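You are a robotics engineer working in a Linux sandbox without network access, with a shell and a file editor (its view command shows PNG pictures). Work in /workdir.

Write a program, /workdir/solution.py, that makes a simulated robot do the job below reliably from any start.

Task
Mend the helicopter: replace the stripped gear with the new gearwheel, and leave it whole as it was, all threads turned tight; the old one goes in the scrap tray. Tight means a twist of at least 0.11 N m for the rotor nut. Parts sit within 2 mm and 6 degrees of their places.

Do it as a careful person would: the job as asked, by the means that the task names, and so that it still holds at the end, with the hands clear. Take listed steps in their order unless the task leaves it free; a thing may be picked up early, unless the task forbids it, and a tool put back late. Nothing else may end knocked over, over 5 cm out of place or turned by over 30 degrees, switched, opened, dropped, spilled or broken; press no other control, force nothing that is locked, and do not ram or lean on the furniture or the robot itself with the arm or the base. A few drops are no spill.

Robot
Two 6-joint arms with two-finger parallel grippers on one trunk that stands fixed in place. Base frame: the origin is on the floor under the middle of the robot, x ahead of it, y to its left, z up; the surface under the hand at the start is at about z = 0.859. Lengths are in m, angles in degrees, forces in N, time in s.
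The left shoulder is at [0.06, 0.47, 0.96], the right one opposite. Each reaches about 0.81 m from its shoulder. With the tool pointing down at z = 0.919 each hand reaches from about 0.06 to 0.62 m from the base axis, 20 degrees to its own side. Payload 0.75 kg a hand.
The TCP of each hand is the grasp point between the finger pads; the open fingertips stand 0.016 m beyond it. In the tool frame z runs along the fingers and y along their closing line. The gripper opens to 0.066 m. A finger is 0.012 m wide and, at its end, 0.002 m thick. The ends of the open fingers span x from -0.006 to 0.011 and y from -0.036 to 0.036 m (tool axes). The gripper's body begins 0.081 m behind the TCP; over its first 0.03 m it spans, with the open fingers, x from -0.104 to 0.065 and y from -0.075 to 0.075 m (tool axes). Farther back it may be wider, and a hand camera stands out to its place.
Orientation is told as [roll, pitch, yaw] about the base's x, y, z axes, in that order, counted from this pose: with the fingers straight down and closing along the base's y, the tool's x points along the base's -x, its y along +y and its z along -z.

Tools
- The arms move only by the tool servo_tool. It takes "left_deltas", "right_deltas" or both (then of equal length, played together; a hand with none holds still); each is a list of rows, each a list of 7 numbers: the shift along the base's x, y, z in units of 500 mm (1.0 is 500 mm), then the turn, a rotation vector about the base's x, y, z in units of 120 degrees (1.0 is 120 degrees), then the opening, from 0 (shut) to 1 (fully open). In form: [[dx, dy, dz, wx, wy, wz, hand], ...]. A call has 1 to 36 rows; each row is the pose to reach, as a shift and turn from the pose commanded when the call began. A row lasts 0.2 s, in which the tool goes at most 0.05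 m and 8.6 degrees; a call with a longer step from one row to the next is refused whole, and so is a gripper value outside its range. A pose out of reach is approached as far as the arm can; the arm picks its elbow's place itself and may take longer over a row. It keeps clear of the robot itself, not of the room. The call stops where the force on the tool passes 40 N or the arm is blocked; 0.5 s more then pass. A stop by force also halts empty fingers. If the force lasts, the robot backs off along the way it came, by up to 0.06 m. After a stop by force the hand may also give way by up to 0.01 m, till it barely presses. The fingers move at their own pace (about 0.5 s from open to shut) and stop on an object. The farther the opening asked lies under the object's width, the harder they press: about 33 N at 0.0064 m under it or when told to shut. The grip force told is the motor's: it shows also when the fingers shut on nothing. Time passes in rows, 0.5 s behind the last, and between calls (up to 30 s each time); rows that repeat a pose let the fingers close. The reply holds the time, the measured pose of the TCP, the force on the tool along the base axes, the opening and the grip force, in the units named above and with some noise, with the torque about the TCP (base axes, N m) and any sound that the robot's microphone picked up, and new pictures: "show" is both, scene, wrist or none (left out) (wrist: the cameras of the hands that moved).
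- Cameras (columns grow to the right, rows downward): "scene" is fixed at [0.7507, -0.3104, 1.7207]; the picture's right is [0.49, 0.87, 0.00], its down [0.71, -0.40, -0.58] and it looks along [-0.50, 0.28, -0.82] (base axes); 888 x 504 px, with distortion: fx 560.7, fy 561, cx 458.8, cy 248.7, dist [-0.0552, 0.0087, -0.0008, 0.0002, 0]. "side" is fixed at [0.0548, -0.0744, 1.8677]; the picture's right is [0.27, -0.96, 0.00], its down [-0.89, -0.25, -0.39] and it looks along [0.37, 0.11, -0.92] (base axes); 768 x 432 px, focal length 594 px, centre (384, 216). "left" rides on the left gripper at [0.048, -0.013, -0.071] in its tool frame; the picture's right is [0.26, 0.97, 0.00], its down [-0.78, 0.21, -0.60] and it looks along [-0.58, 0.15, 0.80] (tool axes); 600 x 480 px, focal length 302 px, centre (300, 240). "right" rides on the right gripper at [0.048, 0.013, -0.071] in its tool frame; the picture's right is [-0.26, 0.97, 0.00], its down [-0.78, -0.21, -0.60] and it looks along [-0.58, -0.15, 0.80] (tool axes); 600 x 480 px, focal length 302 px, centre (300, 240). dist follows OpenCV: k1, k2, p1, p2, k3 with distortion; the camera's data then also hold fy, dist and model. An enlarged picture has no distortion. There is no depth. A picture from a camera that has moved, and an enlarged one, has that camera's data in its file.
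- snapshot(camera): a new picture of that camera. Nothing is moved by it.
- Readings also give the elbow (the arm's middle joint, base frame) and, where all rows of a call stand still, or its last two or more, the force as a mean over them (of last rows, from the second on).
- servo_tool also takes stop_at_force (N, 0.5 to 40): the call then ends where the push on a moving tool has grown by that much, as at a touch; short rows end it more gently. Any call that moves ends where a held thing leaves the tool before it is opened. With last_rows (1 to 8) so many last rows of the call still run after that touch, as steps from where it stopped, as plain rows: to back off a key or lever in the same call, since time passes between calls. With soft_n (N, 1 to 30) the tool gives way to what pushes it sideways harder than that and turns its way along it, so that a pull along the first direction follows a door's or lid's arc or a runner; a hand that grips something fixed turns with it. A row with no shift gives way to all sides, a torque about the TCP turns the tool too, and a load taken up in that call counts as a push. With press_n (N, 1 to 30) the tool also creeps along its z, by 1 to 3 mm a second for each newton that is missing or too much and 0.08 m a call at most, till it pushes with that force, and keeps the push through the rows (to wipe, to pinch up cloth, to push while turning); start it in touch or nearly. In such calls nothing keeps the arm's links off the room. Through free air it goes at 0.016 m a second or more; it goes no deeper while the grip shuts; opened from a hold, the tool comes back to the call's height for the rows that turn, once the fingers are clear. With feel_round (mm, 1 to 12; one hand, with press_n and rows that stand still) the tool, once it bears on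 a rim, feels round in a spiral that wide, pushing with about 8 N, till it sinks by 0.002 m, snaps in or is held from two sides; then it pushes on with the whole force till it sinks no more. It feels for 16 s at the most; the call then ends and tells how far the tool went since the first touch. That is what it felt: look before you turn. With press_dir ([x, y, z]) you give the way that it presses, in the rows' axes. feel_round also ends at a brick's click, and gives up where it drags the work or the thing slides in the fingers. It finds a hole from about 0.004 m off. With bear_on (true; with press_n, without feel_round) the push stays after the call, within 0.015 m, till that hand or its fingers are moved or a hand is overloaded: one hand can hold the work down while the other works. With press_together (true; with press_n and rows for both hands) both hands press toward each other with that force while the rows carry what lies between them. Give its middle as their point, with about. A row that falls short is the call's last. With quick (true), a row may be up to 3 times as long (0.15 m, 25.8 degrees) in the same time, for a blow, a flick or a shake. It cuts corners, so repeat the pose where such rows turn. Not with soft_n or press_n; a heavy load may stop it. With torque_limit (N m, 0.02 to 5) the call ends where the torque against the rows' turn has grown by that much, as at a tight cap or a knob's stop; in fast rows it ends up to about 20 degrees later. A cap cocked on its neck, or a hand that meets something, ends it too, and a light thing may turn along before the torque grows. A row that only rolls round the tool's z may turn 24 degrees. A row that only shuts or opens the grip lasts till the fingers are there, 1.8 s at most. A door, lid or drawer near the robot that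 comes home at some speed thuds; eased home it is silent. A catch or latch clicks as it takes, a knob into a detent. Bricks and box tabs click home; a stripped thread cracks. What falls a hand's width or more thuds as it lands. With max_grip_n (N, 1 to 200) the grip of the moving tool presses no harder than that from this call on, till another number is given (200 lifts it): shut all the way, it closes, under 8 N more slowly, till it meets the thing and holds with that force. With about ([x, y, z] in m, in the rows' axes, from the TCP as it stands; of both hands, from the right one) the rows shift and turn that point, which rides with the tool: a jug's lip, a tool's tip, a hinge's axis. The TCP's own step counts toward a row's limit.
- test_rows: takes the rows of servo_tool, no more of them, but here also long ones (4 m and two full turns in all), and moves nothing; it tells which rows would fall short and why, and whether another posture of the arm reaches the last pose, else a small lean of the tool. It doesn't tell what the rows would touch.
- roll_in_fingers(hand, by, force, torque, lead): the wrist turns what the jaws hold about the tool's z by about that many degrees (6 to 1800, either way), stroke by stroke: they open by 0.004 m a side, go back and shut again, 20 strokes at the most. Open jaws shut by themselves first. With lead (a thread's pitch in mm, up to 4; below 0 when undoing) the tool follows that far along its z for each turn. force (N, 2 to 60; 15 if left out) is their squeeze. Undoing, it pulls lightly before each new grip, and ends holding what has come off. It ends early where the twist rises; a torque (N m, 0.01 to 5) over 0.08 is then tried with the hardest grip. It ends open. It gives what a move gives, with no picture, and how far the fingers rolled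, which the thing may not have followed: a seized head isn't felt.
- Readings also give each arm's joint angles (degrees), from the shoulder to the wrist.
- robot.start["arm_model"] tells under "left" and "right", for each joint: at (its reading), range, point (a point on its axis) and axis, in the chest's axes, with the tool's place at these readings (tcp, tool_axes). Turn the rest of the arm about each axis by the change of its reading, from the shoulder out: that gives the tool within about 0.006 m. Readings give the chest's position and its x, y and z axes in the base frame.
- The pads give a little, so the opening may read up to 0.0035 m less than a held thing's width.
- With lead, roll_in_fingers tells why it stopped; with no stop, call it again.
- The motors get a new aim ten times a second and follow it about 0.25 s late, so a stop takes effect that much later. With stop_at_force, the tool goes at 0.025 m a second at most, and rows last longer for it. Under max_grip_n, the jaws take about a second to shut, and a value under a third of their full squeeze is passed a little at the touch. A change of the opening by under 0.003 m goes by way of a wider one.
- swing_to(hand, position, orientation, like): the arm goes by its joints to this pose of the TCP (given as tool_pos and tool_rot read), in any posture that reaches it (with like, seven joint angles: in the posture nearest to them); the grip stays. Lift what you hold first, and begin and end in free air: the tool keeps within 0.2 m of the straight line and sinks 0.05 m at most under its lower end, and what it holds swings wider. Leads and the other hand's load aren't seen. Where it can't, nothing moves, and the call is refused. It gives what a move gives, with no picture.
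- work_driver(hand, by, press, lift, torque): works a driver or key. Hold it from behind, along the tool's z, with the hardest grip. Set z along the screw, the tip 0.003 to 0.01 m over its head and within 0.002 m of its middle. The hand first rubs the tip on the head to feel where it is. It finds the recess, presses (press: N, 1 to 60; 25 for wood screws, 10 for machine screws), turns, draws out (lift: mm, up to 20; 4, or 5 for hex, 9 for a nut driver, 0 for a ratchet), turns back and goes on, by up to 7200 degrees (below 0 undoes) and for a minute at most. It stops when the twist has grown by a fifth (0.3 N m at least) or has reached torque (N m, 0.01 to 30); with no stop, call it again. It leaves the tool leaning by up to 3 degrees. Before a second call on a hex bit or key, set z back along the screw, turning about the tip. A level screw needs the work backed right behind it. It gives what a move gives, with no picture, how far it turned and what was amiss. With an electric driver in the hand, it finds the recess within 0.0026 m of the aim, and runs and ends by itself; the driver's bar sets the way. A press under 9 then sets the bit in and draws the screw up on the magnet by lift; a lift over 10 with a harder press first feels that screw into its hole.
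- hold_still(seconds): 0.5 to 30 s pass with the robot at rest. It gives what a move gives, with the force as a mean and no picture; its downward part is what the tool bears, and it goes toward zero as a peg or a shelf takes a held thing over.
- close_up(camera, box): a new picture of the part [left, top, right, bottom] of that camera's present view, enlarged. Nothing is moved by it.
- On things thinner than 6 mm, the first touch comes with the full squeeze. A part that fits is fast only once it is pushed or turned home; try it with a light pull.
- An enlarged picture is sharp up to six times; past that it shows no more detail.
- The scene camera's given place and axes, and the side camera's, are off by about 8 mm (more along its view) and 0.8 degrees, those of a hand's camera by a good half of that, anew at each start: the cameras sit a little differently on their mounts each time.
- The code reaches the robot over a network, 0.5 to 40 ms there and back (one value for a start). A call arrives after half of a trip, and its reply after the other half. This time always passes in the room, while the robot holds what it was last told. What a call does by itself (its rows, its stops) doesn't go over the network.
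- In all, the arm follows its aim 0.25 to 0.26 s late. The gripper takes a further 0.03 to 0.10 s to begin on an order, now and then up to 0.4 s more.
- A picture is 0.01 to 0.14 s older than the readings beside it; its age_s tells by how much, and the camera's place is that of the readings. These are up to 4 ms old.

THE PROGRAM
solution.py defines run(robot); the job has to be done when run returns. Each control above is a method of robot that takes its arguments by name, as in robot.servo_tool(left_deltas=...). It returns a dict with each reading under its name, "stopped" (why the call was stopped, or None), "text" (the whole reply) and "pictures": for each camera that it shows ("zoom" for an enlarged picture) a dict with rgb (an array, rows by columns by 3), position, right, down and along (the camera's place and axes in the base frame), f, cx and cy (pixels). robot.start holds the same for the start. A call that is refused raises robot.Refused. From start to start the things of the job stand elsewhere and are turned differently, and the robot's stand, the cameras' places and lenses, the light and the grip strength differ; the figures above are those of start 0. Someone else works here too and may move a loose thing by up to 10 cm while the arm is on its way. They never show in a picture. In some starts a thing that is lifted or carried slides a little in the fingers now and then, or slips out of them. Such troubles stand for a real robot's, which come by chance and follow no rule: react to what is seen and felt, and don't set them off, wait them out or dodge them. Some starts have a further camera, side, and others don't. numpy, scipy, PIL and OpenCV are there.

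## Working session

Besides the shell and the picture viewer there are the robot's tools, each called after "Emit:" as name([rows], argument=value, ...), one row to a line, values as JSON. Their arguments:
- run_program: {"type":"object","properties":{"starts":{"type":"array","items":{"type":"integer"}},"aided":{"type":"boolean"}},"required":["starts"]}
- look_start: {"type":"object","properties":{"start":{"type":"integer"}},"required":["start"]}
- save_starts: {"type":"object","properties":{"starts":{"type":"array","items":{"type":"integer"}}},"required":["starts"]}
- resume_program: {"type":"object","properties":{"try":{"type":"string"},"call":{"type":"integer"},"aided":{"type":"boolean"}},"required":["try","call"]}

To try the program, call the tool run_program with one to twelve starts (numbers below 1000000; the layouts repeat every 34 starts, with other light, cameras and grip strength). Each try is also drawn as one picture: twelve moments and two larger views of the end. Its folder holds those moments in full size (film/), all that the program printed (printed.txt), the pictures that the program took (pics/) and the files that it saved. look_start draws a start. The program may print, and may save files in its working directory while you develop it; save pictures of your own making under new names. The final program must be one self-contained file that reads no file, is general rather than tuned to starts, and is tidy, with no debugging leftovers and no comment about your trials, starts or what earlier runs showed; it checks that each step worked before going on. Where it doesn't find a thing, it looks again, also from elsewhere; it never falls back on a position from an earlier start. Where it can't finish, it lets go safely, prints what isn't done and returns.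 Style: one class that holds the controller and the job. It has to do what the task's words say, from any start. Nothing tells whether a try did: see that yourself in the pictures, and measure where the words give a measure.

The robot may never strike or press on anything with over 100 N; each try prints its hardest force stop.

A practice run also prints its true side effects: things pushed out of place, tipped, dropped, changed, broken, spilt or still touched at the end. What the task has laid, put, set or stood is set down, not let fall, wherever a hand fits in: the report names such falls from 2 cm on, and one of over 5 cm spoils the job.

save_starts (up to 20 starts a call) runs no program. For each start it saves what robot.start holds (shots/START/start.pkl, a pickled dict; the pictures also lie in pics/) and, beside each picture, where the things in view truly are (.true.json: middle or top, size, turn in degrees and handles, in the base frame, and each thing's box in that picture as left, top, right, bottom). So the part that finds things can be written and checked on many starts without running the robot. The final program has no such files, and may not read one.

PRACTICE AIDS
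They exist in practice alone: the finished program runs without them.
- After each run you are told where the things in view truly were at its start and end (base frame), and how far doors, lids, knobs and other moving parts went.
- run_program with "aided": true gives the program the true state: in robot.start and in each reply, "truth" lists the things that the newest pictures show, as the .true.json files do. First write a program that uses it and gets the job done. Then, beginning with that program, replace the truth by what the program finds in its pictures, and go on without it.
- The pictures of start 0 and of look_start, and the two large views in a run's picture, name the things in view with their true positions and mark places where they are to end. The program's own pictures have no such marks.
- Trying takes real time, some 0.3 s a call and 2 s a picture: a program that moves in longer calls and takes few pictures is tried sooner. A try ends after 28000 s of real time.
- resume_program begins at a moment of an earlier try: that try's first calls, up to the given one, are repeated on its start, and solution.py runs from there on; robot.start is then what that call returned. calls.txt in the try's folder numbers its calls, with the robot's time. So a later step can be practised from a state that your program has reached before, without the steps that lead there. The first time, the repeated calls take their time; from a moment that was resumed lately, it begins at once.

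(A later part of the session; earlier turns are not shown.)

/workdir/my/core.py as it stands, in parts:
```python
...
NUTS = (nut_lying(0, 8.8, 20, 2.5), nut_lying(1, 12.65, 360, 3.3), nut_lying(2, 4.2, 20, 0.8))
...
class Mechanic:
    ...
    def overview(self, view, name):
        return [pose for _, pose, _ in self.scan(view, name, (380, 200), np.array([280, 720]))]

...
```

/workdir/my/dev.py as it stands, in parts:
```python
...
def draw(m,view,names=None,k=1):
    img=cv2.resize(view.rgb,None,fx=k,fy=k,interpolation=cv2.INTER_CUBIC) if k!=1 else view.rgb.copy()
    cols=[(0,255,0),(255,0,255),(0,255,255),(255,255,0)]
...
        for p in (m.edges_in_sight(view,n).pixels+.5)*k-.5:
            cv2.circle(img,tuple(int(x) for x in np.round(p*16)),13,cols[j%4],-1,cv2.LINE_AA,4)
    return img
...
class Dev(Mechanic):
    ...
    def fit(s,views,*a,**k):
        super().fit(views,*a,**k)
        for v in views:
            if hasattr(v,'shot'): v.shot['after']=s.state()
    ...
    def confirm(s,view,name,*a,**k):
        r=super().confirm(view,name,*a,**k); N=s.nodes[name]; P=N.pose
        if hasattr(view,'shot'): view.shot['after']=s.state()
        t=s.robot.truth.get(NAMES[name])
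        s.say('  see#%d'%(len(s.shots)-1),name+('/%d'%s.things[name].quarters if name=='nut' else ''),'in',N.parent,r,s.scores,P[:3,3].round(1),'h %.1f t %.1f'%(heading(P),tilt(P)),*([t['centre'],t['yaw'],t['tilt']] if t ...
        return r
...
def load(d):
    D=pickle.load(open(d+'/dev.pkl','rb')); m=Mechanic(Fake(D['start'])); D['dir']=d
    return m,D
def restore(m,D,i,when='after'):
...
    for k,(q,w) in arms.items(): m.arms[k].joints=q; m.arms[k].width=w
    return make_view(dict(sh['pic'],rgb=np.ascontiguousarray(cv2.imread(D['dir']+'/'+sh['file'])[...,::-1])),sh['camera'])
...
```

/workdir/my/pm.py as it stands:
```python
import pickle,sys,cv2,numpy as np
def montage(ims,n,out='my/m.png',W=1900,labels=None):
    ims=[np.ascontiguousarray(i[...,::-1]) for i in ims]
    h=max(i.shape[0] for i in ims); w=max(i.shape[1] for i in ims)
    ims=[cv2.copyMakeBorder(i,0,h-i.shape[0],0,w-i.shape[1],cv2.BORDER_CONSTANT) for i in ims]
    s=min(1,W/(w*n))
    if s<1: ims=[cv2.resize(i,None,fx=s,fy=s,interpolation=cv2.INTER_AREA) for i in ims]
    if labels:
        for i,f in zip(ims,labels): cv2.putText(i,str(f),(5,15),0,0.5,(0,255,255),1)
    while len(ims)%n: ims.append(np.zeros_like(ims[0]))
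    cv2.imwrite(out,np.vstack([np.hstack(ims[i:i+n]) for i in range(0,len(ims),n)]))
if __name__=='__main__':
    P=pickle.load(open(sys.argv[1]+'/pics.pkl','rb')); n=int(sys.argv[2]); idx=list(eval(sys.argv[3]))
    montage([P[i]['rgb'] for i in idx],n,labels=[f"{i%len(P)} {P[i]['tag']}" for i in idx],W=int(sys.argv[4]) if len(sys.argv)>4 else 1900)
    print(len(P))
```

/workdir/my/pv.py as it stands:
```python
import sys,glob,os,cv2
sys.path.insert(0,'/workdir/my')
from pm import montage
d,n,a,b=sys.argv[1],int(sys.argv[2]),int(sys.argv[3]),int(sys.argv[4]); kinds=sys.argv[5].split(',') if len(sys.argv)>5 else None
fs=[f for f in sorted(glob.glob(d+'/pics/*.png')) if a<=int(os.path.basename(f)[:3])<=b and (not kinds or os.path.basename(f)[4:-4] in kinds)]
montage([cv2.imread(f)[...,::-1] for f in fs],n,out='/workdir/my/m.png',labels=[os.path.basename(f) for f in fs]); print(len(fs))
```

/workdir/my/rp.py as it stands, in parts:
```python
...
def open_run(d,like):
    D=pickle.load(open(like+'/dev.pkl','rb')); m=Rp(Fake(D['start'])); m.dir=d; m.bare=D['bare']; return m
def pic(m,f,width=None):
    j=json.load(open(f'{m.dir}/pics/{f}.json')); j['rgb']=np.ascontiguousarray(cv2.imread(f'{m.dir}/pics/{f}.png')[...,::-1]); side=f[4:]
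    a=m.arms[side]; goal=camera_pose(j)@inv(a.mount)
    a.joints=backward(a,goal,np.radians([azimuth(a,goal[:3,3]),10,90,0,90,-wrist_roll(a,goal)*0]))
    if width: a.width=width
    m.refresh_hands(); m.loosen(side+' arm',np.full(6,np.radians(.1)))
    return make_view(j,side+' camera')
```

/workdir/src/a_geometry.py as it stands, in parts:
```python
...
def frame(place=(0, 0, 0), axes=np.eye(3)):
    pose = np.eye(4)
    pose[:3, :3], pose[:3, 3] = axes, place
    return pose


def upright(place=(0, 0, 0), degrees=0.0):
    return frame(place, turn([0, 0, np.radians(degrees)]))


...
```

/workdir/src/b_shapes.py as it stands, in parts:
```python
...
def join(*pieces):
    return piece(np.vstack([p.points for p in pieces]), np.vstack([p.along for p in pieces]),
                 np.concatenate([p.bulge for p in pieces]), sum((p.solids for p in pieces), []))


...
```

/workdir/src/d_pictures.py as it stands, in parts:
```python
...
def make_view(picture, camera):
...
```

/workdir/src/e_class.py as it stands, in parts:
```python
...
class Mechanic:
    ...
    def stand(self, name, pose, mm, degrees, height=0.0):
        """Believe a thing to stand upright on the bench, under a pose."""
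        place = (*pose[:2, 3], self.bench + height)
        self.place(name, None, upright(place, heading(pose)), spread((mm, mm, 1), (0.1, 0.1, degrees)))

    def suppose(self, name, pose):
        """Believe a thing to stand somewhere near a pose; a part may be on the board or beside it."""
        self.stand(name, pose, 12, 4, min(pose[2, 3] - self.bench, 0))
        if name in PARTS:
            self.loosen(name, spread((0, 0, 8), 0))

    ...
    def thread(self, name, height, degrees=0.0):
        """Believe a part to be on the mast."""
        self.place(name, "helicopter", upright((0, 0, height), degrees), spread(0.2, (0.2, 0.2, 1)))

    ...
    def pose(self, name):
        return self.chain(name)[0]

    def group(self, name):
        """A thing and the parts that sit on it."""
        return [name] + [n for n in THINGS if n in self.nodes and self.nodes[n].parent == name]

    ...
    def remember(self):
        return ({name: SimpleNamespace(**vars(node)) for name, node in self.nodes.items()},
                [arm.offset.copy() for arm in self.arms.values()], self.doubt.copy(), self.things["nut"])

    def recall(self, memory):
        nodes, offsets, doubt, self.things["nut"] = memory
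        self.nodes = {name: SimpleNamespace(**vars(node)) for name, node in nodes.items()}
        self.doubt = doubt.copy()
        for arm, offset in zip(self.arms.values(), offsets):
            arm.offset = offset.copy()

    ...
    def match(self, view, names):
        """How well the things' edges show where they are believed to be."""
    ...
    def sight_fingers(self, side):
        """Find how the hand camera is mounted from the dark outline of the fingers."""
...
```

```bash
cd /workdir; cat src/i_*.py; cat my/dev.py my/sab.py my/ed.py my/build.sh
```

```text
    # ------------------------------------------------------------ the job

    def calibrate(self, side):
        """Learn the errors of an arm's readings from several views of the helicopter."""
        self.distrust(side)
        for swerve in SWERVES:
            self.travel(side, self.viewpoint(side, "helicopter", swerve))
            if self.sight_fingers(side) > 0.4:
                break
            self.distrust(side)
        self.find("helicopter")
        if not all(self.shows("helicopter", swerve) for swerve in SWERVES[::-1]):
            raise InterruptedError("the views of the helicopter disagree")
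        self.calibrated.add(side)

    def employ(self, side):
        """Let this hand work while the other rests."""
        if side != self.working:
            self.rest(self.working)
            self.working = side
        if side not in self.calibrated:
            self.calibrate(side)

    def get_ready(self):
        for side in ("right", "left"):
            self.rest(side)
        view = self.photograph("scene")
        for name in ("helicopter", "new gear", "scrap tray"):
            self.stand(name, np.eye(4), 0, 0)
            if name == "helicopter":
                for part in STACK:
                    self.thread(part, self.things[part].seat)
            self.stand(name, self.overview(view, name)[0], 15, 3)
        self.calibrate("left")
        self.home, self.bench = self.pose("helicopter"), self.pose("helicopter")[2, 3]
        for view in self.sweep("left"):
            self.chart(view)
        self.find("new gear")

    def undo_nut(self):
        """Turn the nut until it comes off; the hand keeps it."""
        if self.nodes["nut"].parent != "helicopter":
            return
        self.grip_nut(-STROKE / 2)
        while self.nut_turns < THREAD_TURNS or not self.comes_off():
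            if self.nut_turns > 3 * THREAD_TURNS:
                raise RuntimeError("the nut does not come off")
            if wrist_roll(self.arms["left"], self.pose("left")) > 0:
                self.regrip_nut(-STROKE / 2)
            self.stroke(STROKE)
        self.set_jaws("left", 0, max_grip_n=LIGHT_GRIP)

    def put_aside(self, side, shared=False):
        name = self.load(side)
        spot = self.choose_spot(side, name, shared or side == "right")
        self.set_down(side, name, lambda: spot)

    def fetch(self, side, name, shared):
        """Stretch for a part and lay it nearer to this hand or, if shared, to the other."""
        self.employ(side)
        if not self.load(side):
            self.pick(side, name, stretching=True)
        self.put_aside(side, shared)

    def within_grip(self, side, name, stretching=False):
        if self.nodes[name].parent in SIDES:
            return self.load(side) == name
        return bool(self.choose_grip(side, name) or self.choose_grip(side, name, stretching))

    def uncover(self, name):
        """Lay aside all that sits over a part on the mast."""
        for other in STACK[::-1]:
            together = self.nodes[name].parent == self.nodes[other].parent == "helicopter"
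            if together and self.things[other].seat > self.things[name].seat:
                self.lay_aside(other)

    def have(self, side, name):
        """Get a part into a hand; one that has fallen is found, uncovered and fetched as needed."""
        if self.load(side) not in (None, name):
            self.put_aside(side)
        self.uncover(name)
        if name == "nut":
            self.undo_nut()
        if self.lost(name):
            self.find(name)
        if not self.within_grip(side, name, stretching=True):
            if name == "nut" and self.nodes["rotor head"].parent and not self.within_grip(OTHER[side], name, True):
                self.lay_aside("rotor head")
                return self.have(side, name)
            self.fetch(OTHER[side], name, shared=True)
        if not self.within_grip(side, name):
            self.fetch(side, name, shared=False)
        self.employ(side)
        if not self.load(side):
            self.pick(side, name)

    def lay_aside(self, name):
        self.have("left", name)
        self.put_aside("left", shared=name == "old gear")

    def scrap_old_gear(self):
        if not any(map(self.load, SIDES)):
            self.employ("right")
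            self.find("scrap tray")
        self.have("right", "old gear")
        floor = frame((0, 0, TRAY_FLOOR))
        degrees = self.easiest_turn("right", "old gear", self.pose("scrap tray") @ floor,
                                    self.surroundings("old gear", "scrap tray"))
        self.set_down("right", "old gear", lambda: self.pose("scrap tray") @ floor @ upright(degrees=degrees),
                      "scrap tray")
        if np.abs(carry(inv(self.pose("scrap tray")), self.pose("old gear")[:3, 3])[:2]).max() > 25:
            raise InterruptedError("the old gear is not in the tray")

    def mount(self, name):
        about = self.things[name]
        self.have("left", name)
        degrees = self.easiest_turn("left", name, raised(self.pose("helicopter"), about.seat), np.zeros((1, 3)))
        self.slide_on(name, degrees)
        self.bear("left", 0)
        self.thread(name, about.seat, heading(self.on_mast(name)))
        self.loosen(name, spread((0, 0, 1.5), (0, 0, 2)))
        self.let_go("left", name)
        self.look("left", name, closely=True)
        if not self.seated(name):
            raise InterruptedError(f"the {name} does not sit right")

    def seated(self, name):
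        about, pose = self.things[name], self.on_mast(name)
        turned = abs(wrap(heading(pose), about.period)) if about.square else 0
        return self.nodes[name].parent == "helicopter" and abs(pose[2, 3] - about.seat) < 1.5 and turned < 4

    def displaced(self):
        """Whether the work has dragged the helicopter well out of its place."""
        change = inv(self.home) @ self.pose("helicopter")
        middle = np.array([0, -80, 0])
        return abs(heading(change)) > 14 or norm(carry(change, middle) - middle) > 28

    def straighten(self):
        """Slide a displaced helicopter back by its bridge."""
        if self.displaced():
            if self.load("left"):
                self.put_aside("left")
            self.uncover("bridge")
            self.reach_for("left", "bridge")
            self.close_on("left", "bridge", FIRM_GRIP)
            hand = inv(self.pose("helicopter")) @ self.pose("left")
            self.glide("left", self.home @ hand, pace=4, free=False)
            self.bear("left", 0)
            self.stand("helicopter", self.pose("left") @ inv(hand), 4, 5)
            self.let_go("left", "bridge")
            self.look("left", "helicopter")

    def ready_for_nut(self):
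        return all(map(self.seated, UNDER_NUT)) and not self.displaced()

    def have_nut_ready(self):
        """Get the nut upright and square into the left hand, with all in order under its place."""
        for _ in range(8):
            self.have("left", "nut")
            hold = self.nodes["nut"].pose
            if self.things["nut"].quarters:
                self.right_nut()
            elif not self.ready_for_nut():
                self.straighten()
                for name in UNDER_NUT:
                    if not self.seated(name):
                        self.mount(name)
            elif tilt(hold) < 174 or abs(hold[0, 3]) > 4.5:
                self.put_aside("left")
            else:
                return
        raise RuntimeError("the nut cannot be made ready")

    def set_nut_on(self, aside):
        """Lower the nut onto the mast; returns whether it is seen to sit over the tip."""
        self.have_nut_ready()
        degrees = STROKE / 2 - wrist_roll(self.arms["left"], self.over_mast("nut", THREAD_TOP, 0))
        self.travel("left", self.over_mast("nut", MAST_TOP + 6, degrees))
        self.line_up("nut", degrees, aside)
        self.sinks_to("nut", THREAD_TOP, degrees, aside)
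        self.look("left", "helicopter", closely=True)
        pose = self.on_mast("nut")
        return pose[2, 3] < THREAD_TOP + 1.8 and norm(pose[:2, 3]) < 2 and tilt(pose) < 6

    def start_nut(self):
        """Set the nut on the mast and turn it until the thread holds it."""
        for aside in ASIDES:
            if self.nodes["nut"].parent == "helicopter":
                self.grip_nut(STROKE / 2)
            elif self.set_nut_on(aside):
                self.thread("nut", THREAD_TOP)
                self.nut_turns = THREAD_TURNS
            else:
                continue
            self.stroke(-STROKE)
            if not self.comes_off():
                if self.ready_for_nut():
                    return
                self.undo_nut()
        raise RuntimeError("the nut does not take the thread")

    def tighten_nut(self):
        """Run the nut down, and turn it on until the wrist feels well over the twist that is asked."""
        newtons = 9
        self.grip_nut(STROKE / 2)
        while self.nut_turns > -4 and newtons < 16:
            if self.nut_turns > 1.6 and self.on_mast("nut")[2, 3] > THREAD_FOOT + 1:
                self.stroke(-STROKE)
            else:
                reached = self.creep(newtons)
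                if reached is not None and reached > 1.3 * TIGHT:
                    print(f"The nut is tight at about {reached:.2f} N m.")
                    return self.let_go("left", "nut")
                newtons += 3 * (reached is not None)
            self.regrip_nut(STROKE / 2)
        raise RuntimeError("the nut does not get tight")

    def inspect(self):
        self.find("helicopter")
        for name in STACK[1:]:
            self.loosen(name, spread((0, 0, 0.5), (0, 0, 2)))
        self.look("left", "nut", closely=True)
        for name in (*UNDER_NUT, "nut"):
            if not self.seated(name):
                raise RuntimeError(f"the {name} does not sit right")

    def unload(self, side):
        name = self.load(side)
        if name and self.round_mast(name):
            self.sinks_to(name, THREAD_TOP if name == "nut" else self.things[name].seat, heading(self.on_mast(name)))
            self.release(name)
            self.let_go(side, name)
        elif name:
            self.put_aside(side)

    def withdraw(self):
        """Put down what the hands hold, and take them clear."""
        for side in SIDES:
            for step in (self.unload, self.rest):
                try:
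                    self.attempt(step, side)
                except (RuntimeError, self.robot.Refused) as trouble:
                    print(f"The {side} hand is not clear: {trouble}.")

    def attempt(self, step, *arguments):
        """Do a step, and begin it anew after a mishap."""
        for self.mishaps in range(10):
            try:
                self.open_empty_hands()
                return step(*arguments)
            except InterruptedError as mishap:
                print(f"Trying again: {mishap}.")
        raise RuntimeError("it went wrong again and again")

    def steps(self):
        return [
            ("find the helicopter and the new gear", self.get_ready),
            ("undo the nut", self.undo_nut),
            *((f"lay the {name} aside", self.lay_aside, name) for name in STACK[::-1]),
            ("put the old gear in the scrap tray", self.scrap_old_gear),
            *((f"mount the {name}", self.mount, name) for name in UNDER_NUT[:2]),
            ("see that the helicopter stands in its place", self.straighten),
            *((f"mount the {name}", self.mount, name) for name in UNDER_NUT[2:]),
            ("start the nut", self.start_nut),
            ("tighten the nut", self.tighten_nut),
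            ("see that all parts sit right", self.inspect)]

    def repair(self):
        steps = self.steps()
        try:
            while steps:
                self.attempt(*steps[0][1:])
                del steps[0]
            print("The helicopter is mended.")
        except (RuntimeError, self.robot.Refused) as trouble:
            print(f"Stopped: {trouble}. Not done: {'; '.join(step[0] for step in steps)}.")
        self.withdraw()


def run(robot):
    Mechanic(robot).repair()
import sys,pickle,os,traceback
sys.path.insert(0,'/workdir/my')
import core
from core import *
np.set_printoptions(precision=2,suppress=True,linewidth=200)
def draw(m,view,names=None,k=1):
    img=cv2.resize(view.rgb,None,fx=k,fy=k,interpolation=cv2.INTER_CUBIC) if k!=1 else view.rgb.copy()
    cols=[(0,255,0),(255,0,255),(0,255,255),(255,255,0)]
    for j,n in enumerate(names or [n for n in m.nodes if n in m.things]):
        for p in (m.edges_in_sight(view,n).pixels+.5)*k-.5:
            cv2.circle(img,tuple(int(x) for x in np.round(p*16)),13,cols[j%4],-1,cv2.LINE_AA,4)
    return img
NAMES={'nut':'rotor nut','rotor head':'rotor head','swashplate':'swashplate','bridge':'bearing bridge','old gear':'stripped gear','new gear':'gearwheel','helicopter':'model helicopter','scrap tray':'scrap tray'}
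class Spy:
    def __init__(s,robot): s.r=robot; s.start=robot.start; s.Refused=robot.Refused; s.log=[]; s.n=0; s.truth={t['name']:t for t in robot.start.get('truth',[])}
    def __getattr__(s,name):
        def f(**k):
            r=getattr(s.r,name)(**k); s.n+=1
            for t in r.get('truth') or []:
                if 'centre' in t: s.truth[t['name']]=t
            s.log.append((s.n,name,k,{a:b for a,b in r.items() if a!='pictures'})); s.last=r
            return r
        return f
class Dev(Mechanic):
    def __init__(s,robot):
        s.shots=[]; s.tag=''; s.out=open('trace.txt','w')
        super().__init__(Spy(robot))
    def say(s,*a,loud=False):
        print(s.robot.n,*a,file=s.out,flush=True)
        if loud: print(s.robot.n,*a)
    def photograph(s,camera):
        v=super().photograph(camera); s.note(v,s.robot.last['pictures'][camera]); return v
    def enlarge(s,view,point,times):
        v=super().enlarge(view,point,times); s.note(v,s.robot.last['pictures']['zoom']); return v
    def note(s,v,pic):
        v.shot=dict(n=s.robot.n,tag=s.tag,camera=v.camera,pic={k:x for k,x in pic.items() if k!='rgb'},before=s.state(),truth=s.robot.last.get('truth'),file=f'shot{len(s.shots):03d}.png')
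        cv2.imwrite(v.shot['file'],pic['rgb'][...,::-1]); s.shots.append(v.shot); s.lastview=v
    def state(s):
        mem=s.remember(); return ((*mem[:3],mem[3].quarters),{k:(a.joints.copy(),a.width) for k,a in s.arms.items()})
    def fit(s,views,*a,**k):
        super().fit(views,*a,**k)
        for v in views:
            if hasattr(v,'shot'): v.shot['after']=s.state()
    def lock(s,view,*a,**k):
        r=super().lock(view,*a,**k)
        if hasattr(view,'shot'): view.shot['after']=s.state()
        return r
    def trials(s,view,name,reach):
        s.scores=[]
        for x in super().trials(view,name,reach): s.scores.append(round(float(x),2)); yield x
    def confirm(s,view,name,*a,**k):
        r=super().confirm(view,name,*a,**k); N=s.nodes[name]; P=N.pose
        if hasattr(view,'shot'): view.shot['after']=s.state()
        t=s.robot.truth.get(NAMES[name])
        s.say('  see#%d'%(len(s.shots)-1),name+('/%d'%s.things[name].quarters if name=='nut' else ''),'in',N.parent,r,s.scores,P[:3,3].round(1),'h %.1f t %.1f'%(heading(P),tilt(P)),*([t['centre'],t['yaw'],t['tilt']] if t else []))
        return r
    def sight_fingers(s,side):
        r=super().sight_fingers(side); s.say('fingers %.2f'%r); return r
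    def attempt(s,step,*a):
        s.tag=step.__name__+' '+' '.join(map(str,a)); s.say('STEP',s.tag,'t=%.0f'%s.reply['clock']); 
        def logged(*a):
            try: return step(*a)
            except (InterruptedError,RuntimeError) as e: s.say('MISHAP',s.tag,e); raise
        return super().attempt(logged,*a)
    def settle(s,side,goal,**k):
        n=s.robot.n
        try: super().settle(side,goal,**k)
        finally: s.say('  settle',s.robot.n-n,(carry(s.pose(side),FINGERTIP)-carry(goal,FINGERTIP)).round(1))
    def glide(s,side,*g,**k):
        super().glide(side,*g,**k)
        if not k.get('free',True):
            L=s.load(side); s.status('  push miss %s'%gap(s.pose(side),g[-1])[:3].round(1)+(' foot %s h %.1f'%(s.on_mast(L)[:3,3].round(1),heading(s.on_mast(L))) if L else ''),side,loud=False)
    def close_on(s,side,*a,**k):
        try: super().close_on(side,*a,**k)
        finally: s.status('  shut',side,loud=False)
    def roll(s,side,d,**k):
        r=super().roll(side,d,**k); s.status('  roll %.0f turns %.2f '%(d,s.nut_turns)+str([s.robot.truth[NAMES[n]]['yaw'] for n in ('nut','rotor head','swashplate','helicopter') if NAMES[n] in s.robot.truth]),side,loud=False); return r
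    def height_of_held_nut(s):
        r=super().height_of_held_nut(); s.say('  nut height %.1f'%r); return r
    def choose_grip(s,*a,**k):
        r=super().choose_grip(*a,**k)
        if sys._getframe(1).f_code.co_name=='reach_for' or not r: s.say('grip',a,r)
        return r
    def choose_spot(s,*a,**k):
        r=super().choose_spot(*a,**k); s.say('spot',a,(inv(s.pose('helicopter'))@r)[:2,3].round(),round(heading(r))); return r
    def command(s,tool,**k):
        r=super().command(tool,**k)
        if r['stopped']: s.say('STOPPED',r['stopped'][:90])
        if r['stopped'] and 'held thing' in r['stopped']:
            for side in SIDES:
                L=s.load(side)
                if L:
                    t=s.robot.truth.get(NAMES[L]); P=s.pose(L); T=s.pose(side)
                    s.say('SLIP',L,'g',s.lastgrip,'height %.0f'%(P[2,3]-s.bench),'on mast',s.on_mast(L)[:2,3].round(),'moved (tool x,y)',t and (T[:3,:3].T@np.r_[np.array(t['centre'][:2])*1e3-P[:2,3],0])[:2].round(),t and (t['centre'],t['tilt']),loud=True)
        s.lastgrip=max(r['left_grip_force'],r['right_grip_force'])
        if 'sound' in r['text'].lower() or 'heard' in r['text'].lower(): s.say('TEXT',[l for l in r['text'].split('\n') if 'sound' in l.lower() or 'heard' in l.lower()])
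        return r
    def status(s,tag,side='left',loud=True):
        r=s.reply; T=s.pose(side); H=s.pose('helicopter') if 'helicopter' in s.nodes else np.eye(4)
        s.say(tag,'tip',carry(inv(H)@T,FINGERTIP),'yaw %.1f tilt %.1f'%(heading(T),180-tilt(T)),'F',r[side+'_wrist_force'],'Tz',r[side+'_wrist_torque'][2],'w %.1f'%s.arms[side].width,'g',r[side+'_grip_force'],r['stopped'] or '',loud=loud)
    def checkpoint(s,**extra):
        pickle.dump(({k:v for k,v in s.__dict__.items() if k not in('robot','out','shots','lastview')},s.robot.start,extra),open(f'ckpt{s.robot.n}.pkl','wb'))
    def steps(s): return super().steps()[getattr(s,'stepno',0):]
    def save(s):
        pickle.dump(dict(bare=s.bare,shots=s.shots,log=s.robot.log,start=s.robot.start),open('dev.pkl','wb'))
def main(robot,job,cls=Dev,resume=None):
    if resume:
        d,start,extra=pickle.load(open('/workdir/runs/%s/ckpt%d.pkl'%resume,'rb'))
        m=cls.__new__(cls); m.__dict__.update(d); m.robot=Spy(robot); m.robot.start=start; m.robot.n=resume[1]; m.shots=[]; m.out=open('trace.txt','w')
    else: m=cls(robot)
    try: job(m)
    except Exception: traceback.print_exc(file=sys.stdout)
    m.save()
class Fake:
    Refused=Exception
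    def __init__(s,start): s.start=start
def load(d):
    D=pickle.load(open(d+'/dev.pkl','rb')); m=Mechanic(Fake(D['start'])); D['dir']=d
    return m,D
def restore(m,D,i,when='after'):
    sh=D['shots'][i]; mem,arms=sh.get(when,sh['before']); m.recall((*mem[:3],NUTS[mem[3] if len(mem)>3 else 0]))
    for k,(q,w) in arms.items(): m.arms[k].joints=q; m.arms[k].width=w
    return make_view(dict(sh['pic'],rgb=np.ascontiguousarray(cv2.imread(D['dir']+'/'+sh['file'])[...,::-1])),sh['camera'])
if __name__=='__main__':
    from pm import montage
    m,D=load(sys.argv[1]); N=len(D['shots']); idx=list(eval(sys.argv[3])) if len(sys.argv)>3 else range(N); ims=[]
    idx=[i for i in idx if i<N]
    for i in idx:
        v=restore(m,D,i); ims.append(v.rgb if len(sys.argv)>4 and sys.argv[4]=='raw' else draw(m,v))
    montage(ims,int(sys.argv[2]),out='/workdir/my/m.png',labels=[f"{i%N} c{D['shots'][i]['n']} {D['shots'][i]['tag']}" for i in idx]); print(N)
from dev import *
class Sab(Dev):
    """test harness: lets parts go at chosen places, and gives the program a wrong belief"""
    plan={}; last=6
    def put_aside(s,side,shared=False):
        name=s.load(side); todo=s.plan.get(name)
        if not todo: return super().put_aside(side,shared)
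        kind,x,y,z,deg=todo.pop(0); H=s.pose('helicopter')
        if kind=='right':
            super().put_aside(side,True); s.employ('right'); s.pick('right',name); side='right'
        here=s.pose(name)
        spot=upright((x,y,s.bench+z),heading(here)+deg) if kind!='rel' else upright((*carry(H,(x,y,0))[:2],s.bench+z),heading(here)+deg)
        s.travel(side,s.holding(name,spot)); s.glide(side,s.holding(name,spot))
        s.suppose(name,frame((*(unit((H[:3,3]-spot[:3,3])[:2])*70),0))@upright((*spot[:2,3],s.bench),heading(here)))
        s.let_go(side,name); s.photograph(side); t=s.robot.truth[NAMES[name]]
        s.say('DROPPED',name,t['centre'],t['yaw'],t['tilt'],loud=True)
        s.employ('left')
        raise InterruptedError('test drop')
    def steps(s): return super().steps()[:s.last]
def sub(f,a,b,n=1):
    s=open(f).read(); assert s.count(a)==n,(f,a,s.count(a)); open(f,'w').write(s.replace(a,b))
def between(f,a,b,new):
    s=open(f).read(); i=s.index(a); j=s.index(b,i) if b else len(s); open(f,'w').write(s[:i]+new+s[j:])
cd /workdir/src && cat [a-z]_*.py > ../my/core.py
```

```bash
cd /workdir; cat my/rp.py my/t1.py; ls runs | head -100 | tr '\n' ' '; ls runs/028_start205 | head -20 | tr '\n' ' '; grep -c "see#" runs/02[0-8]*/trace.txt | tail -50
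```

```text
import sys,pickle,json,glob; sys.path.insert(0,'/workdir/my')
from dev import *
from pm import montage
class Rp(Mechanic):
    def trials(s,view,name,reach):
        s.scores=[]
        for x in super().trials(view,name,reach): s.scores.append((round(float(x),2),*s.pose(name)[:3,3].round().tolist(),round(tilt(s.pose(name))))); yield x
def open_run(d,like):
    D=pickle.load(open(like+'/dev.pkl','rb')); m=Rp(Fake(D['start'])); m.dir=d; m.bare=D['bare']; return m
def pic(m,f,width=None):
    j=json.load(open(f'{m.dir}/pics/{f}.json')); j['rgb']=np.ascontiguousarray(cv2.imread(f'{m.dir}/pics/{f}.png')[...,::-1]); side=f[4:]
    a=m.arms[side]; goal=camera_pose(j)@inv(a.mount)
    a.joints=backward(a,goal,np.radians([azimuth(a,goal[:3,3]),10,90,0,90,-wrist_roll(a,goal)*0]))
    if width: a.width=width
    m.refresh_hands(); m.loosen(side+' arm',np.full(6,np.radians(.1)))
    return make_view(j,side+' camera')
from rp import *
m=open_run('/workdir/runs/027_start212','/workdir/runs/028_start212')
v=pic(m,sorted(glob.glob(m.dir+'/pics/0[01]*_left.png'))[1][-12:-4],66); m.photograph=lambda c:v; print(m.sight_fingers('left'))
m.stand('helicopter',upright((398,70,0)),10,3)
for p in STACK: m.thread(p,THINGS[p].seat)
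for f in '006 008 010 012 014'.split():
    g=glob.glob(m.dir+'/pics/0[01]*_left.png')
for f in sorted(g)[1:6]:
    v=pic(m,f[-12:-4],66); print(f[-12:],m.confirm(v,'helicopter',140),m.scores[-1])
off=m.pose('helicopter')[:3,3]-(398,70,868); print(off); m.bench=m.pose('helicopter')[2,3]
m.stand('rotor head',upright((425+off[0],522+off[1],0),179),5,2); m.stand('nut',upright((491+off[0],304+off[1],0)),5,2); m.stand('bridge',upright((515,410,0)),5,3)
v=pic(m,'390_left',36)
for n in ('rotor head','nut','bridge'): print(n,m.confirm(v,n,100),m.pose(n)[:3,3])
ims=[draw(m,v)]
mem=m.remember()
for k in range(4):
  m.recall(mem)
  for f,r in (('395_left',140),('397_left',0)):
    v=pic(m,f,36); print(f,m.confirm(v,'bridge',r),m.scores,m.pose('bridge')[:3,3]); ims.append(draw(m,v))
  print(m.choose_grip('left','bridge'))
montage(ims[:3],3,out='/workdir/my/m.png')
003_start0 004_start0 005_start0 005_start1 006_start0 007_start0 007_start6 008_start0 009_start0 010_start0 011_start0 012_start0 013_start0 014_start0 014_start19 014_start2 014_start31 014_start32 014_start5 015_start19 016_start0 016_start19 016_start32 017_start0 018_start0 018_start19 018_start32 019_start19 019_start4 020_start0 020_start19 020_start31 020_start5 021_start101 021_start102 021_start103 021_start104 021_start105 021_start106 021_start107 021_start108 021_start109 021_start110 021_start111 021_start112 022_start0 022_start101 022_start105 022_start109 022_start110 022_start111 023_start2 023_start23 024_start2 024_start23 024_start9 025_start2 025_start23 026_start200 026_start201 027_start202 027_start203 027_start204 027_start205 027_start206 027_start207 027_start208 027_start209 027_start210 027_start211 027_start212 027_start213 028_start205 028_start206 028_start208 028_start209 028_start212 calls.txt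 dev.pkl film film.png pics printed.txt shot000.png shot001.png shot002.png shot003.png shot004.png shot005.png shot006.png shot007.png shot008.png shot009.png shot010.png shot011.png shot012.png shot013.png runs/020_start0/trace.txt:169
runs/020_start19/trace.txt:166
runs/020_start31/trace.txt:164
runs/020_start5/trace.txt:179
runs/021_start101/trace.txt:109
runs/021_start102/trace.txt:156
runs/021_start103/trace.txt:157
runs/021_start104/trace.txt:154
runs/021_start105/trace.txt:35
runs/021_start106/trace.txt:153
runs/021_start107/trace.txt:152
runs/021_start108/trace.txt:159
runs/021_start109/trace.txt:74
runs/021_start110/trace.txt:64
runs/021_start111/trace.txt:175
runs/021_start112/trace.txt:158
runs/022_start0/trace.txt:178
runs/022_start101/trace.txt:157
runs/022_start105/trace.txt:163
runs/022_start109/trace.txt:171
runs/022_start110/trace.txt:165
runs/022_start111/trace.txt:173
runs/023_start2/trace.txt:103
runs/023_start23/trace.txt:42
runs/024_start2/trace.txt:38
runs/024_start23/trace.txt:35
runs/024_start9/trace.txt:39
runs/025_start2/trace.txt:55
runs/025_start23/trace.txt:55
runs/028_start205/trace.txt:170
runs/028_start206/trace.txt:47
runs/028_start208/trace.txt:164
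runs/028_start209/trace.txt:151
runs/028_start212/trace.txt:165
```

```bash
cd /workdir/my; cat > boss.py <<'E'
from dev import *
import re,glob
res=[]
for d in sorted(glob.glob('/workdir/runs/02[1258]_start*')):
    idx=[]
    for l in open(d+'/trace.txt'):
        g=re.match(r'\d+\s+see#(\d+) nut(/\d)? in (\w+) True',l)
        if g and g.group(3)!='helicopter': idx.append((int(g.group(1)),g.group(3)))
    if not idx: continue
    try: m,D=load(d)
    except Exception as e: print(d,e); continue
    out=[]
    for i,par in idx:
        v=restore(m,D,i)
        if m.nodes['nut'].parent=='helicopter': continue
        s0=m.match(v,['nut']); about=m.things['nut']; other=m.things['nut']=NUTS[2]
        m.nodes['nut'].pose=m.nodes['nut'].pose@frame((0,0,about.middle-other.middle)); m.fit([v],['nut']); s1=m.match(v,['nut'])
        out.append('%s%d:%.2f/%+.2f'%(par[0],i,s0,s1-s0)); res.append(s1-s0)
    print(d[-12:],' '.join(out))
print(np.sort(res)[-10:])
E
timeout 550 python3 boss.py
```

```text
021_start101 l26:0.59/-0.33 N27:0.74/-0.36
021_start102 l26:0.46/-0.24 N27:0.66/-0.32 N101:0.82/-0.31 N102:0.64/-0.33 l103:0.49/-0.27 l105:0.47/-0.27
021_start103 l26:0.67/-0.36 N27:0.76/-0.36 N104:0.82/-0.31 N105:0.74/-0.37 l106:0.56/-0.35 l108:0.52/-0.33
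021_start104 l26:0.56/-0.34 N27:0.73/-0.36 N101:0.81/-0.31 N102:0.69/-0.35 l103:0.47/-0.30 l105:0.46/-0.28
021_start105 l26:0.57/-0.31 N27:0.65/-0.31
021_start106 l26:0.46/-0.30 N27:0.65/-0.32 N101:0.82/-0.33 N102:0.60/-0.31 l103:0.45/-0.30 l105:0.45/-0.28
021_start107 l26:0.42/-0.24 N27:0.65/-0.33 N101:0.80/-0.31 N102:0.59/-0.32 l103:0.60/-0.37 l105:0.63/-0.39
021_start108 l26:0.60/-0.34 N27:0.72/-0.36 N107:0.81/-0.31 N108:0.58/-0.29 l109:0.52/-0.30 l111:0.49/-0.30
021_start109 l30:0.53/-0.32 N31:0.74/-0.38
021_start110 l26:0.72/-0.40 N27:0.77/-0.36
021_start111 l26:0.55/-0.28 N27:0.70/-0.34 N101:0.82/-0.31 N102:0.67/-0.34 l103:0.65/-0.37 l105:0.54/-0.33
021_start112 l26:0.55/-0.32 N27:0.70/-0.34 N103:0.82/-0.32 N104:0.65/-0.32 l105:0.58/-0.33 l107:0.56/-0.29
s/022_start0 l27:0.53/-0.29 N28:0.75/-0.36 N118:0.82/-0.33 N119:0.71/-0.33 l120:0.55/-0.36 l122:0.56/-0.33
022_start101 l27:0.60/-0.34 N28:0.71/-0.34 N104:0.83/-0.32 N105:0.60/-0.29 l106:0.59/-0.33 l108:0.53/-0.31
022_start105 l29:0.52/-0.27 N30:0.69/-0.35 N108:0.81/-0.32 N109:0.65/-0.33 l110:0.50/-0.29 l112:0.52/-0.30
022_start109 l31:0.63/-0.32 N32:0.77/-0.38 N118:0.84/-0.33 N119:0.74/-0.37 l120:0.61/-0.34 l122:0.61/-0.34
022_start110 l29:0.54/-0.31 N30:0.68/-0.33 N110:0.80/-0.31 N111:0.64/-0.32 l112:0.53/-0.30 l114:0.44/-0.26
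022_start111 l33:0.62/-0.33 N34:0.74/-0.36 N110:0.82/-0.32 N111:0.70/-0.35 l112:0.63/-0.33 l114:0.63/-0.33
s/025_start2 N29:0.79/-0.21 N30:0.69/-0.09 N32:0.79/-0.16 N33:0.69/-0.08 N35:0.79/-0.18 N36:0.71/-0.09 N38:0.80/-0.17 N39:0.70/-0.08 N41:0.81/-0.21 N42:0.69/-0.09 N44:0.81/-0.22 N45:0.70/-0.08 N47:0.80/-0.20 N48:0.70/-0.07 N50:0.79/-0.20 N51:0.73/-0.15 N53:0.81/-0.16 N54:0.69/-0.07 N56:0.79/-0.18 N57:0.69/-0.09
/025_start23 N29:0.80/-0.30 N30:0.78/-0.28 N32:0.81/-0.31 N33:0.77/-0.26 N35:0.81/-0.32 N36:0.75/-0.24 N38:0.82/-0.32 N39:0.76/-0.28 N41:0.82/-0.31 N42:0.77/-0.27 N44:0.82/-0.32 N45:0.73/-0.23 N47:0.81/-0.30 N48:0.76/-0.27 N50:0.81/-0.32 N51:0.74/-0.25 N53:0.80/-0.28 N54:0.77/-0.28 N56:0.82/-0.32 N57:0.77/-0.28
028_start205 l28:0.52/-0.31 N29:0.69/-0.33 N122:0.84/-0.32 N123:0.59/-0.30 l124:0.53/-0.31 l126:0.35/-0.14
028_start206 l28:0.49/-0.26 l29:0.51/-0.26 l30:0.51/-0.29 l31:0.51/-0.27 l32:0.49/-0.26 l33:0.51/-0.25 l34:0.52/-0.25 l35:0.50/-0.25 l36:0.55/-0.26 l37:0.57/-0.29 l38:0.51/-0.25 l39:0.53/-0.27 l40:0.46/-0.22 l41:0.52/-0.25 l42:0.49/-0.22 l43:0.51/-0.25 l44:0.53/-0.26 l45:0.53/-0.27 l46:0.51/-0.22 l47:0.57/-0.26 N48:0.65/-0.31
028_start208 l28:0.50/-0.27 N29:0.66/-0.33 N103:0.83/-0.32 N104:0.62/-0.31 N105:0.83/-0.30 N106:0.30/+0.00 N107:0.83/-0.31 N108:0.62/-0.31 l109:0.58/-0.35 l111:0.61/-0.40
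028_start209 l28:0.40/-0.22 N29:0.63/-0.32 N103:0.81/-0.32 N104:0.59/-0.30 l105:0.48/-0.28 l107:0.49/-0.30
028_start212 l28:0.51/-0.26 N29:0.69/-0.34 N105:0.83/-0.34 N106:0.61/-0.30 l107:0.52/-0.31 l109:0.48/-0.27
[-0.09 -0.09 -0.09 -0.09 -0.08 -0.08 -0.08 -0.07 -0.07  0.  ]
```

```bash
cd /workdir/my; ls ../runs/027_start205/pics/*.png | sed 's/.*\///' | tr '\n' ' ' ; tail -5 ../runs/027_start205/printed.txt; grep -n "" ../runs/027_start205/calls.txt | sed -n '525,560p' | cut -c1-150
```

```text
000_left.png 000_right.png 000_scene.png 000_side.png 003_scene.png 006_left.png 008_left.png 011_left.png 015_left.png 017_left.png 020_left.png 022_left.png 025_left.png 027_left.png 030_left.png 032_left.png 035_left.png 038_left.png 040_left.png 046_left.png 048_left.png 075_left.png 089_left.png 106_left.png 121_left.png 137_left.png 154_left.png 169_left.png 179_left.png 180_zoom.png 182_left.png 183_zoom.png 193_left.png 196_left.png 198_left.png 201_scene.png 205_right.png 207_right.png 210_right.png 212_right.png 214_right.png 217_right.png 219_right.png 221_right.png 226_left.png 228_left.png 230_left.png 232_left.png 235_left.png 237_left.png 239_left.png 242_left.png 244_left.png 249_left.png 251_left.png 272_left.png 273_zoom.png 277_left.png 282_left.png 286_left.png 288_left.png 295_left.png 296_zoom.png 301_left.png 306_left.png 310_left.png 313_left.png 322_left.png 323_zoom.png 326_left.png 332_left.png 335_left.png 337_left.png 345_left.png 346_zoom.png 349_left.png 354_left.png 357_left.png 359_left.png 367_left.png 368_zoom.png 371_left.png 376_left.png 381_right.png 384_right.png 386_right.png 395_right.png 396_zoom.png 398_right.png 400_right.png 405_right.png 409_left.png 412_left.png 419_left.png 420_zoom.png 422_left.png 423_zoom.png 428_left.png 429_zoom.png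 438_left.png 444_left.png 445_zoom.png 448_left.png 450_left.png 458_left.png 459_zoom.png 461_left.png 462_zoom.png 468_left.png 474_left.png 475_zoom.png 479_left.png 481_left.png 488_left.png 489_zoom.png 491_left.png 492_zoom.png 499_left.png 505_left.png 506_zoom.png 510_left.png 512_left.png 519_left.png 520_zoom.png 524_left.png 525_zoom.png 532_left.png 538_left.png 539_zoom.png 542_left.png 544_left.png 558_left.png 559_zoom.png 562_left.png 563_zoom.png 575_left.png 576_zoom.png 579_left.png 580_zoom.png 584_left.png 585_zoom.png 594_left.png 595_zoom.png 597_left.png 598_zoom.png 602_left.png 603_zoom.png 614_left.png 615_zoom.png 617_left.png 618_zoom.png 622_left.png 623_zoom.png 638_left.png 639_zoom.png 641_left.png 642_zoom.png 646_left.png 647_zoom.png 659_left.png 660_zoom.png 662_left.png 663_zoom.png 668_left.png 669_zoom.png 680_left.png 681_zoom.png 683_left.png 684_zoom.png 688_left.png 689_zoom.png 700_left.png 701_zoom.png 703_left.png 704_zoom.png 708_left.png 709_zoom.png 720_left.png 721_zoom.png 723_left.png 724_zoom.png 728_left.png 729_zoom.png 741_left.png 742_zoom.png 744_left.png 745_zoom.png 749_left.png 750_zoom.png 760_left.png 761_zoom.png 763_left.png 764_zoom.png Trying again: the nut slipped out of the fingers.
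Stopped: the nut does not take the thread. Not done: start the nut; tighten the nut; see that all parts sit right.
525:525 1053.9 s servo_tool
526:526 1057.7 s servo_tool
527:527 1061.0 s servo_tool
528:528 1061.0 s snapshot
529:529 1062.8 s close_up
530:530 1070.0 s servo_tool
531:531 1071.3 s servo_tool
532:532 1074.7 s servo_tool
533:533 1075.8 s servo_tool
534:534 1077.5 s servo_tool
535:535 1079.0 s servo_tool
536:536 1080.9 s servo_tool
537:537 1082.1 s servo_tool
538:538 1082.1 s snapshot
539:539 1083.8 s close_up
540:540 1086.1 s servo_tool
541:541 1086.1 s snapshot
542:542 1087.8 s close_up
543:543 1092.8 s servo_tool
544:544 1096.5 s servo_tool
545:545 1099.8 s servo_tool
546:546 1099.8 s snapshot
547:547 1101.8 s close_up
548:548 1107.0 s servo_tool
549:549 1109.0 s servo_tool
550:550 1110.3 s servo_tool
551:551 1113.3 s servo_tool
552:552 1114.4 s servo_tool
553:553 1116.0 s servo_tool
554:554 1117.5 s servo_tool
555:555 1119.4 s servo_tool
556:556 1120.6 s servo_tool
557:557 1120.6 s snapshot
558:558 1122.4 s close_up
559:559 1124.9 s servo_tool
560:560 1125.0 s snapshot
```

```bash
cd /workdir/my; python3 pv.py ../runs/027_start205 3 532 563
```

```text
9
```

View /workdir/my/m.png

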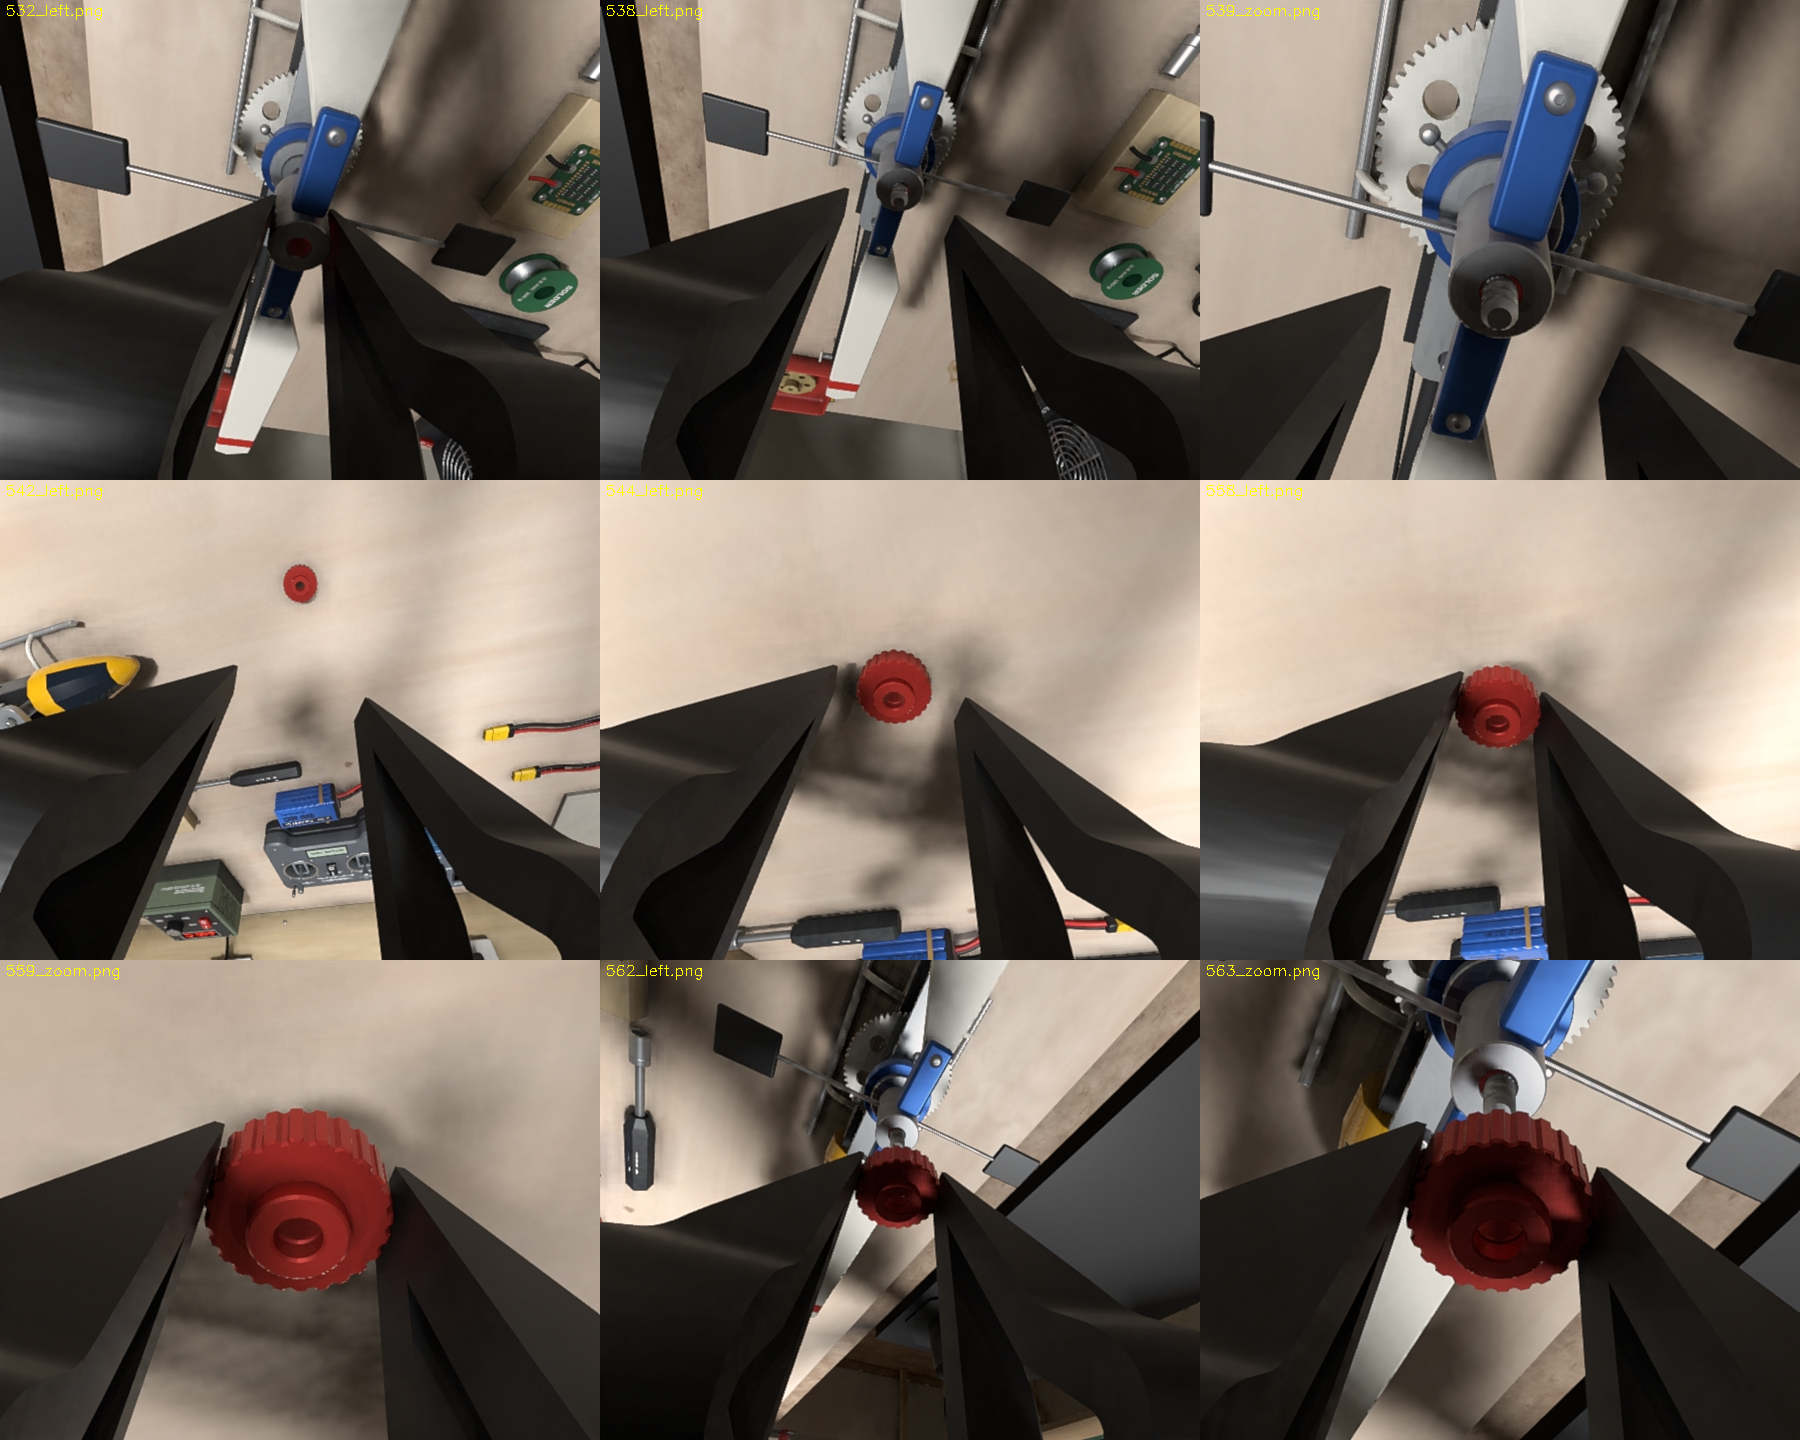

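```bash
cd /workdir/my; cat > t2.py <<'E'
from rp import *
class R(Rp):
    def sight_boss(s,view):
        mem=s.remember(); s0=s.match(view,['nut']); about=s.things['nut']; other=s.things['nut']=NUTS[2-about.quarters]
        s.nodes['nut'].pose=s.nodes['nut'].pose@frame((0,0,about.middle-other.middle)); s.fit([view],['nut']); print('  boss',about.quarters,'%.2f -> %.2f'%(s0,s.match(view,['nut'])))
        s.recall(mem); super().sight_boss(view)
m=open_run('/workdir/runs/027_start205','/workdir/runs/028_start205'); m.__class__=R
D=pickle.load(open('/workdir/runs/028_start205/dev.pkl','rb'))
h=[t for t in D['start']['truth'] if t['name']=='model helicopter'][0]; print(h)
g=sorted(glob.glob(m.dir+'/pics/0[01]*_left.png'))
v=pic(m,g[1][-12:-4],66); m.photograph=lambda c:v; print(m.sight_fingers('left'))
m.stand('helicopter',upright((400,0,0)),10,3)
for p in STACK: m.thread(p,THINGS[p].seat)
j=json.load(open(f'{m.dir}/pics/003_scene.json')); j['rgb']=np.ascontiguousarray(cv2.imread(f'{m.dir}/pics/003_scene.png')[...,::-1])
b=m.bare; m.bare=b*False
m.stand('helicopter',m.overview(make_view(j,'scene camera'),'helicopter')[0],15,3); m.bare=b
for f in g[1:6]:
    v=pic(m,f[-12:-4],66); print(f[-12:],m.confirm(v,'helicopter',140),m.scores[-1])
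m.bench=m.pose('helicopter')[2,3]
v=pic(m,'542_left',41)
m.suppose('nut',m.pose('left')@frame((0,0,170))); 
print(m.confirm(v,'nut',100),m.scores,m.things['nut'].quarters,m.pose('nut')[:3,3]); ims=[draw(m,v)]
m.things['nut']=NUTS[0]; m.stand('nut',m.pose('nut'),2,3);print(m.confirm(v,'nut'),m.scores,m.things['nut'].quarters,m.pose('nut')[:3,3])
v=pic(m,'544_left',41)
print(m.confirm(v,'nut'),m.scores,m.things['nut'].quarters,m.pose('nut')[:3,3]); ims+=[draw(m,v)]
m.things['nut']=NUTS[0]; m.stand('nut',m.pose('nut'),2,3);print(m.confirm(v,'nut'),m.scores,m.things['nut'].quarters,m.pose('nut')[:3,3])
montage(ims,2,out='/workdir/my/m.png')
E
python3 t2.py
```

```text
{'name': 'model helicopter', 'centre': [0.398, 0.042, 0.938], 'size': [0.418, 0.085, 0.141], 'yaw': -90.0, 'tilt': 0, 'foot_top_z': [0.868, 1.009]}
0.7533605
006_left.png True (0.56, 396.0, 115.0, 868.0, 0)
008_left.png True (0.55, 396.0, 116.0, 868.0, 0)
011_left.png True (0.5, 396.0, 116.0, 868.0, 0)
015_left.png True (0.5, 397.0, 115.0, 868.0, 0)
017_left.png True (0.55, 397.0, 115.0, 868.0, 0)
  boss 0 0.83 -> 0.64
True [(0.83, 367.0, 388.0, 861.0, 0)] 0 [367.3  388.05 861.17]
  boss 0 0.83 -> 0.63
True [(0.83, 367.0, 388.0, 868.0, 0)] 0 [366.98 388.13 867.57]
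  boss 0 0.50 -> 0.52
True [(0.5, 368.0, 388.0, 866.0, 0)] 0 [367.99 387.75 866.44]
  boss 0 0.49 -> 0.52
True [(0.49, 368.0, 388.0, 867.0, 0)] 0 [368.29 387.67 866.93]
```

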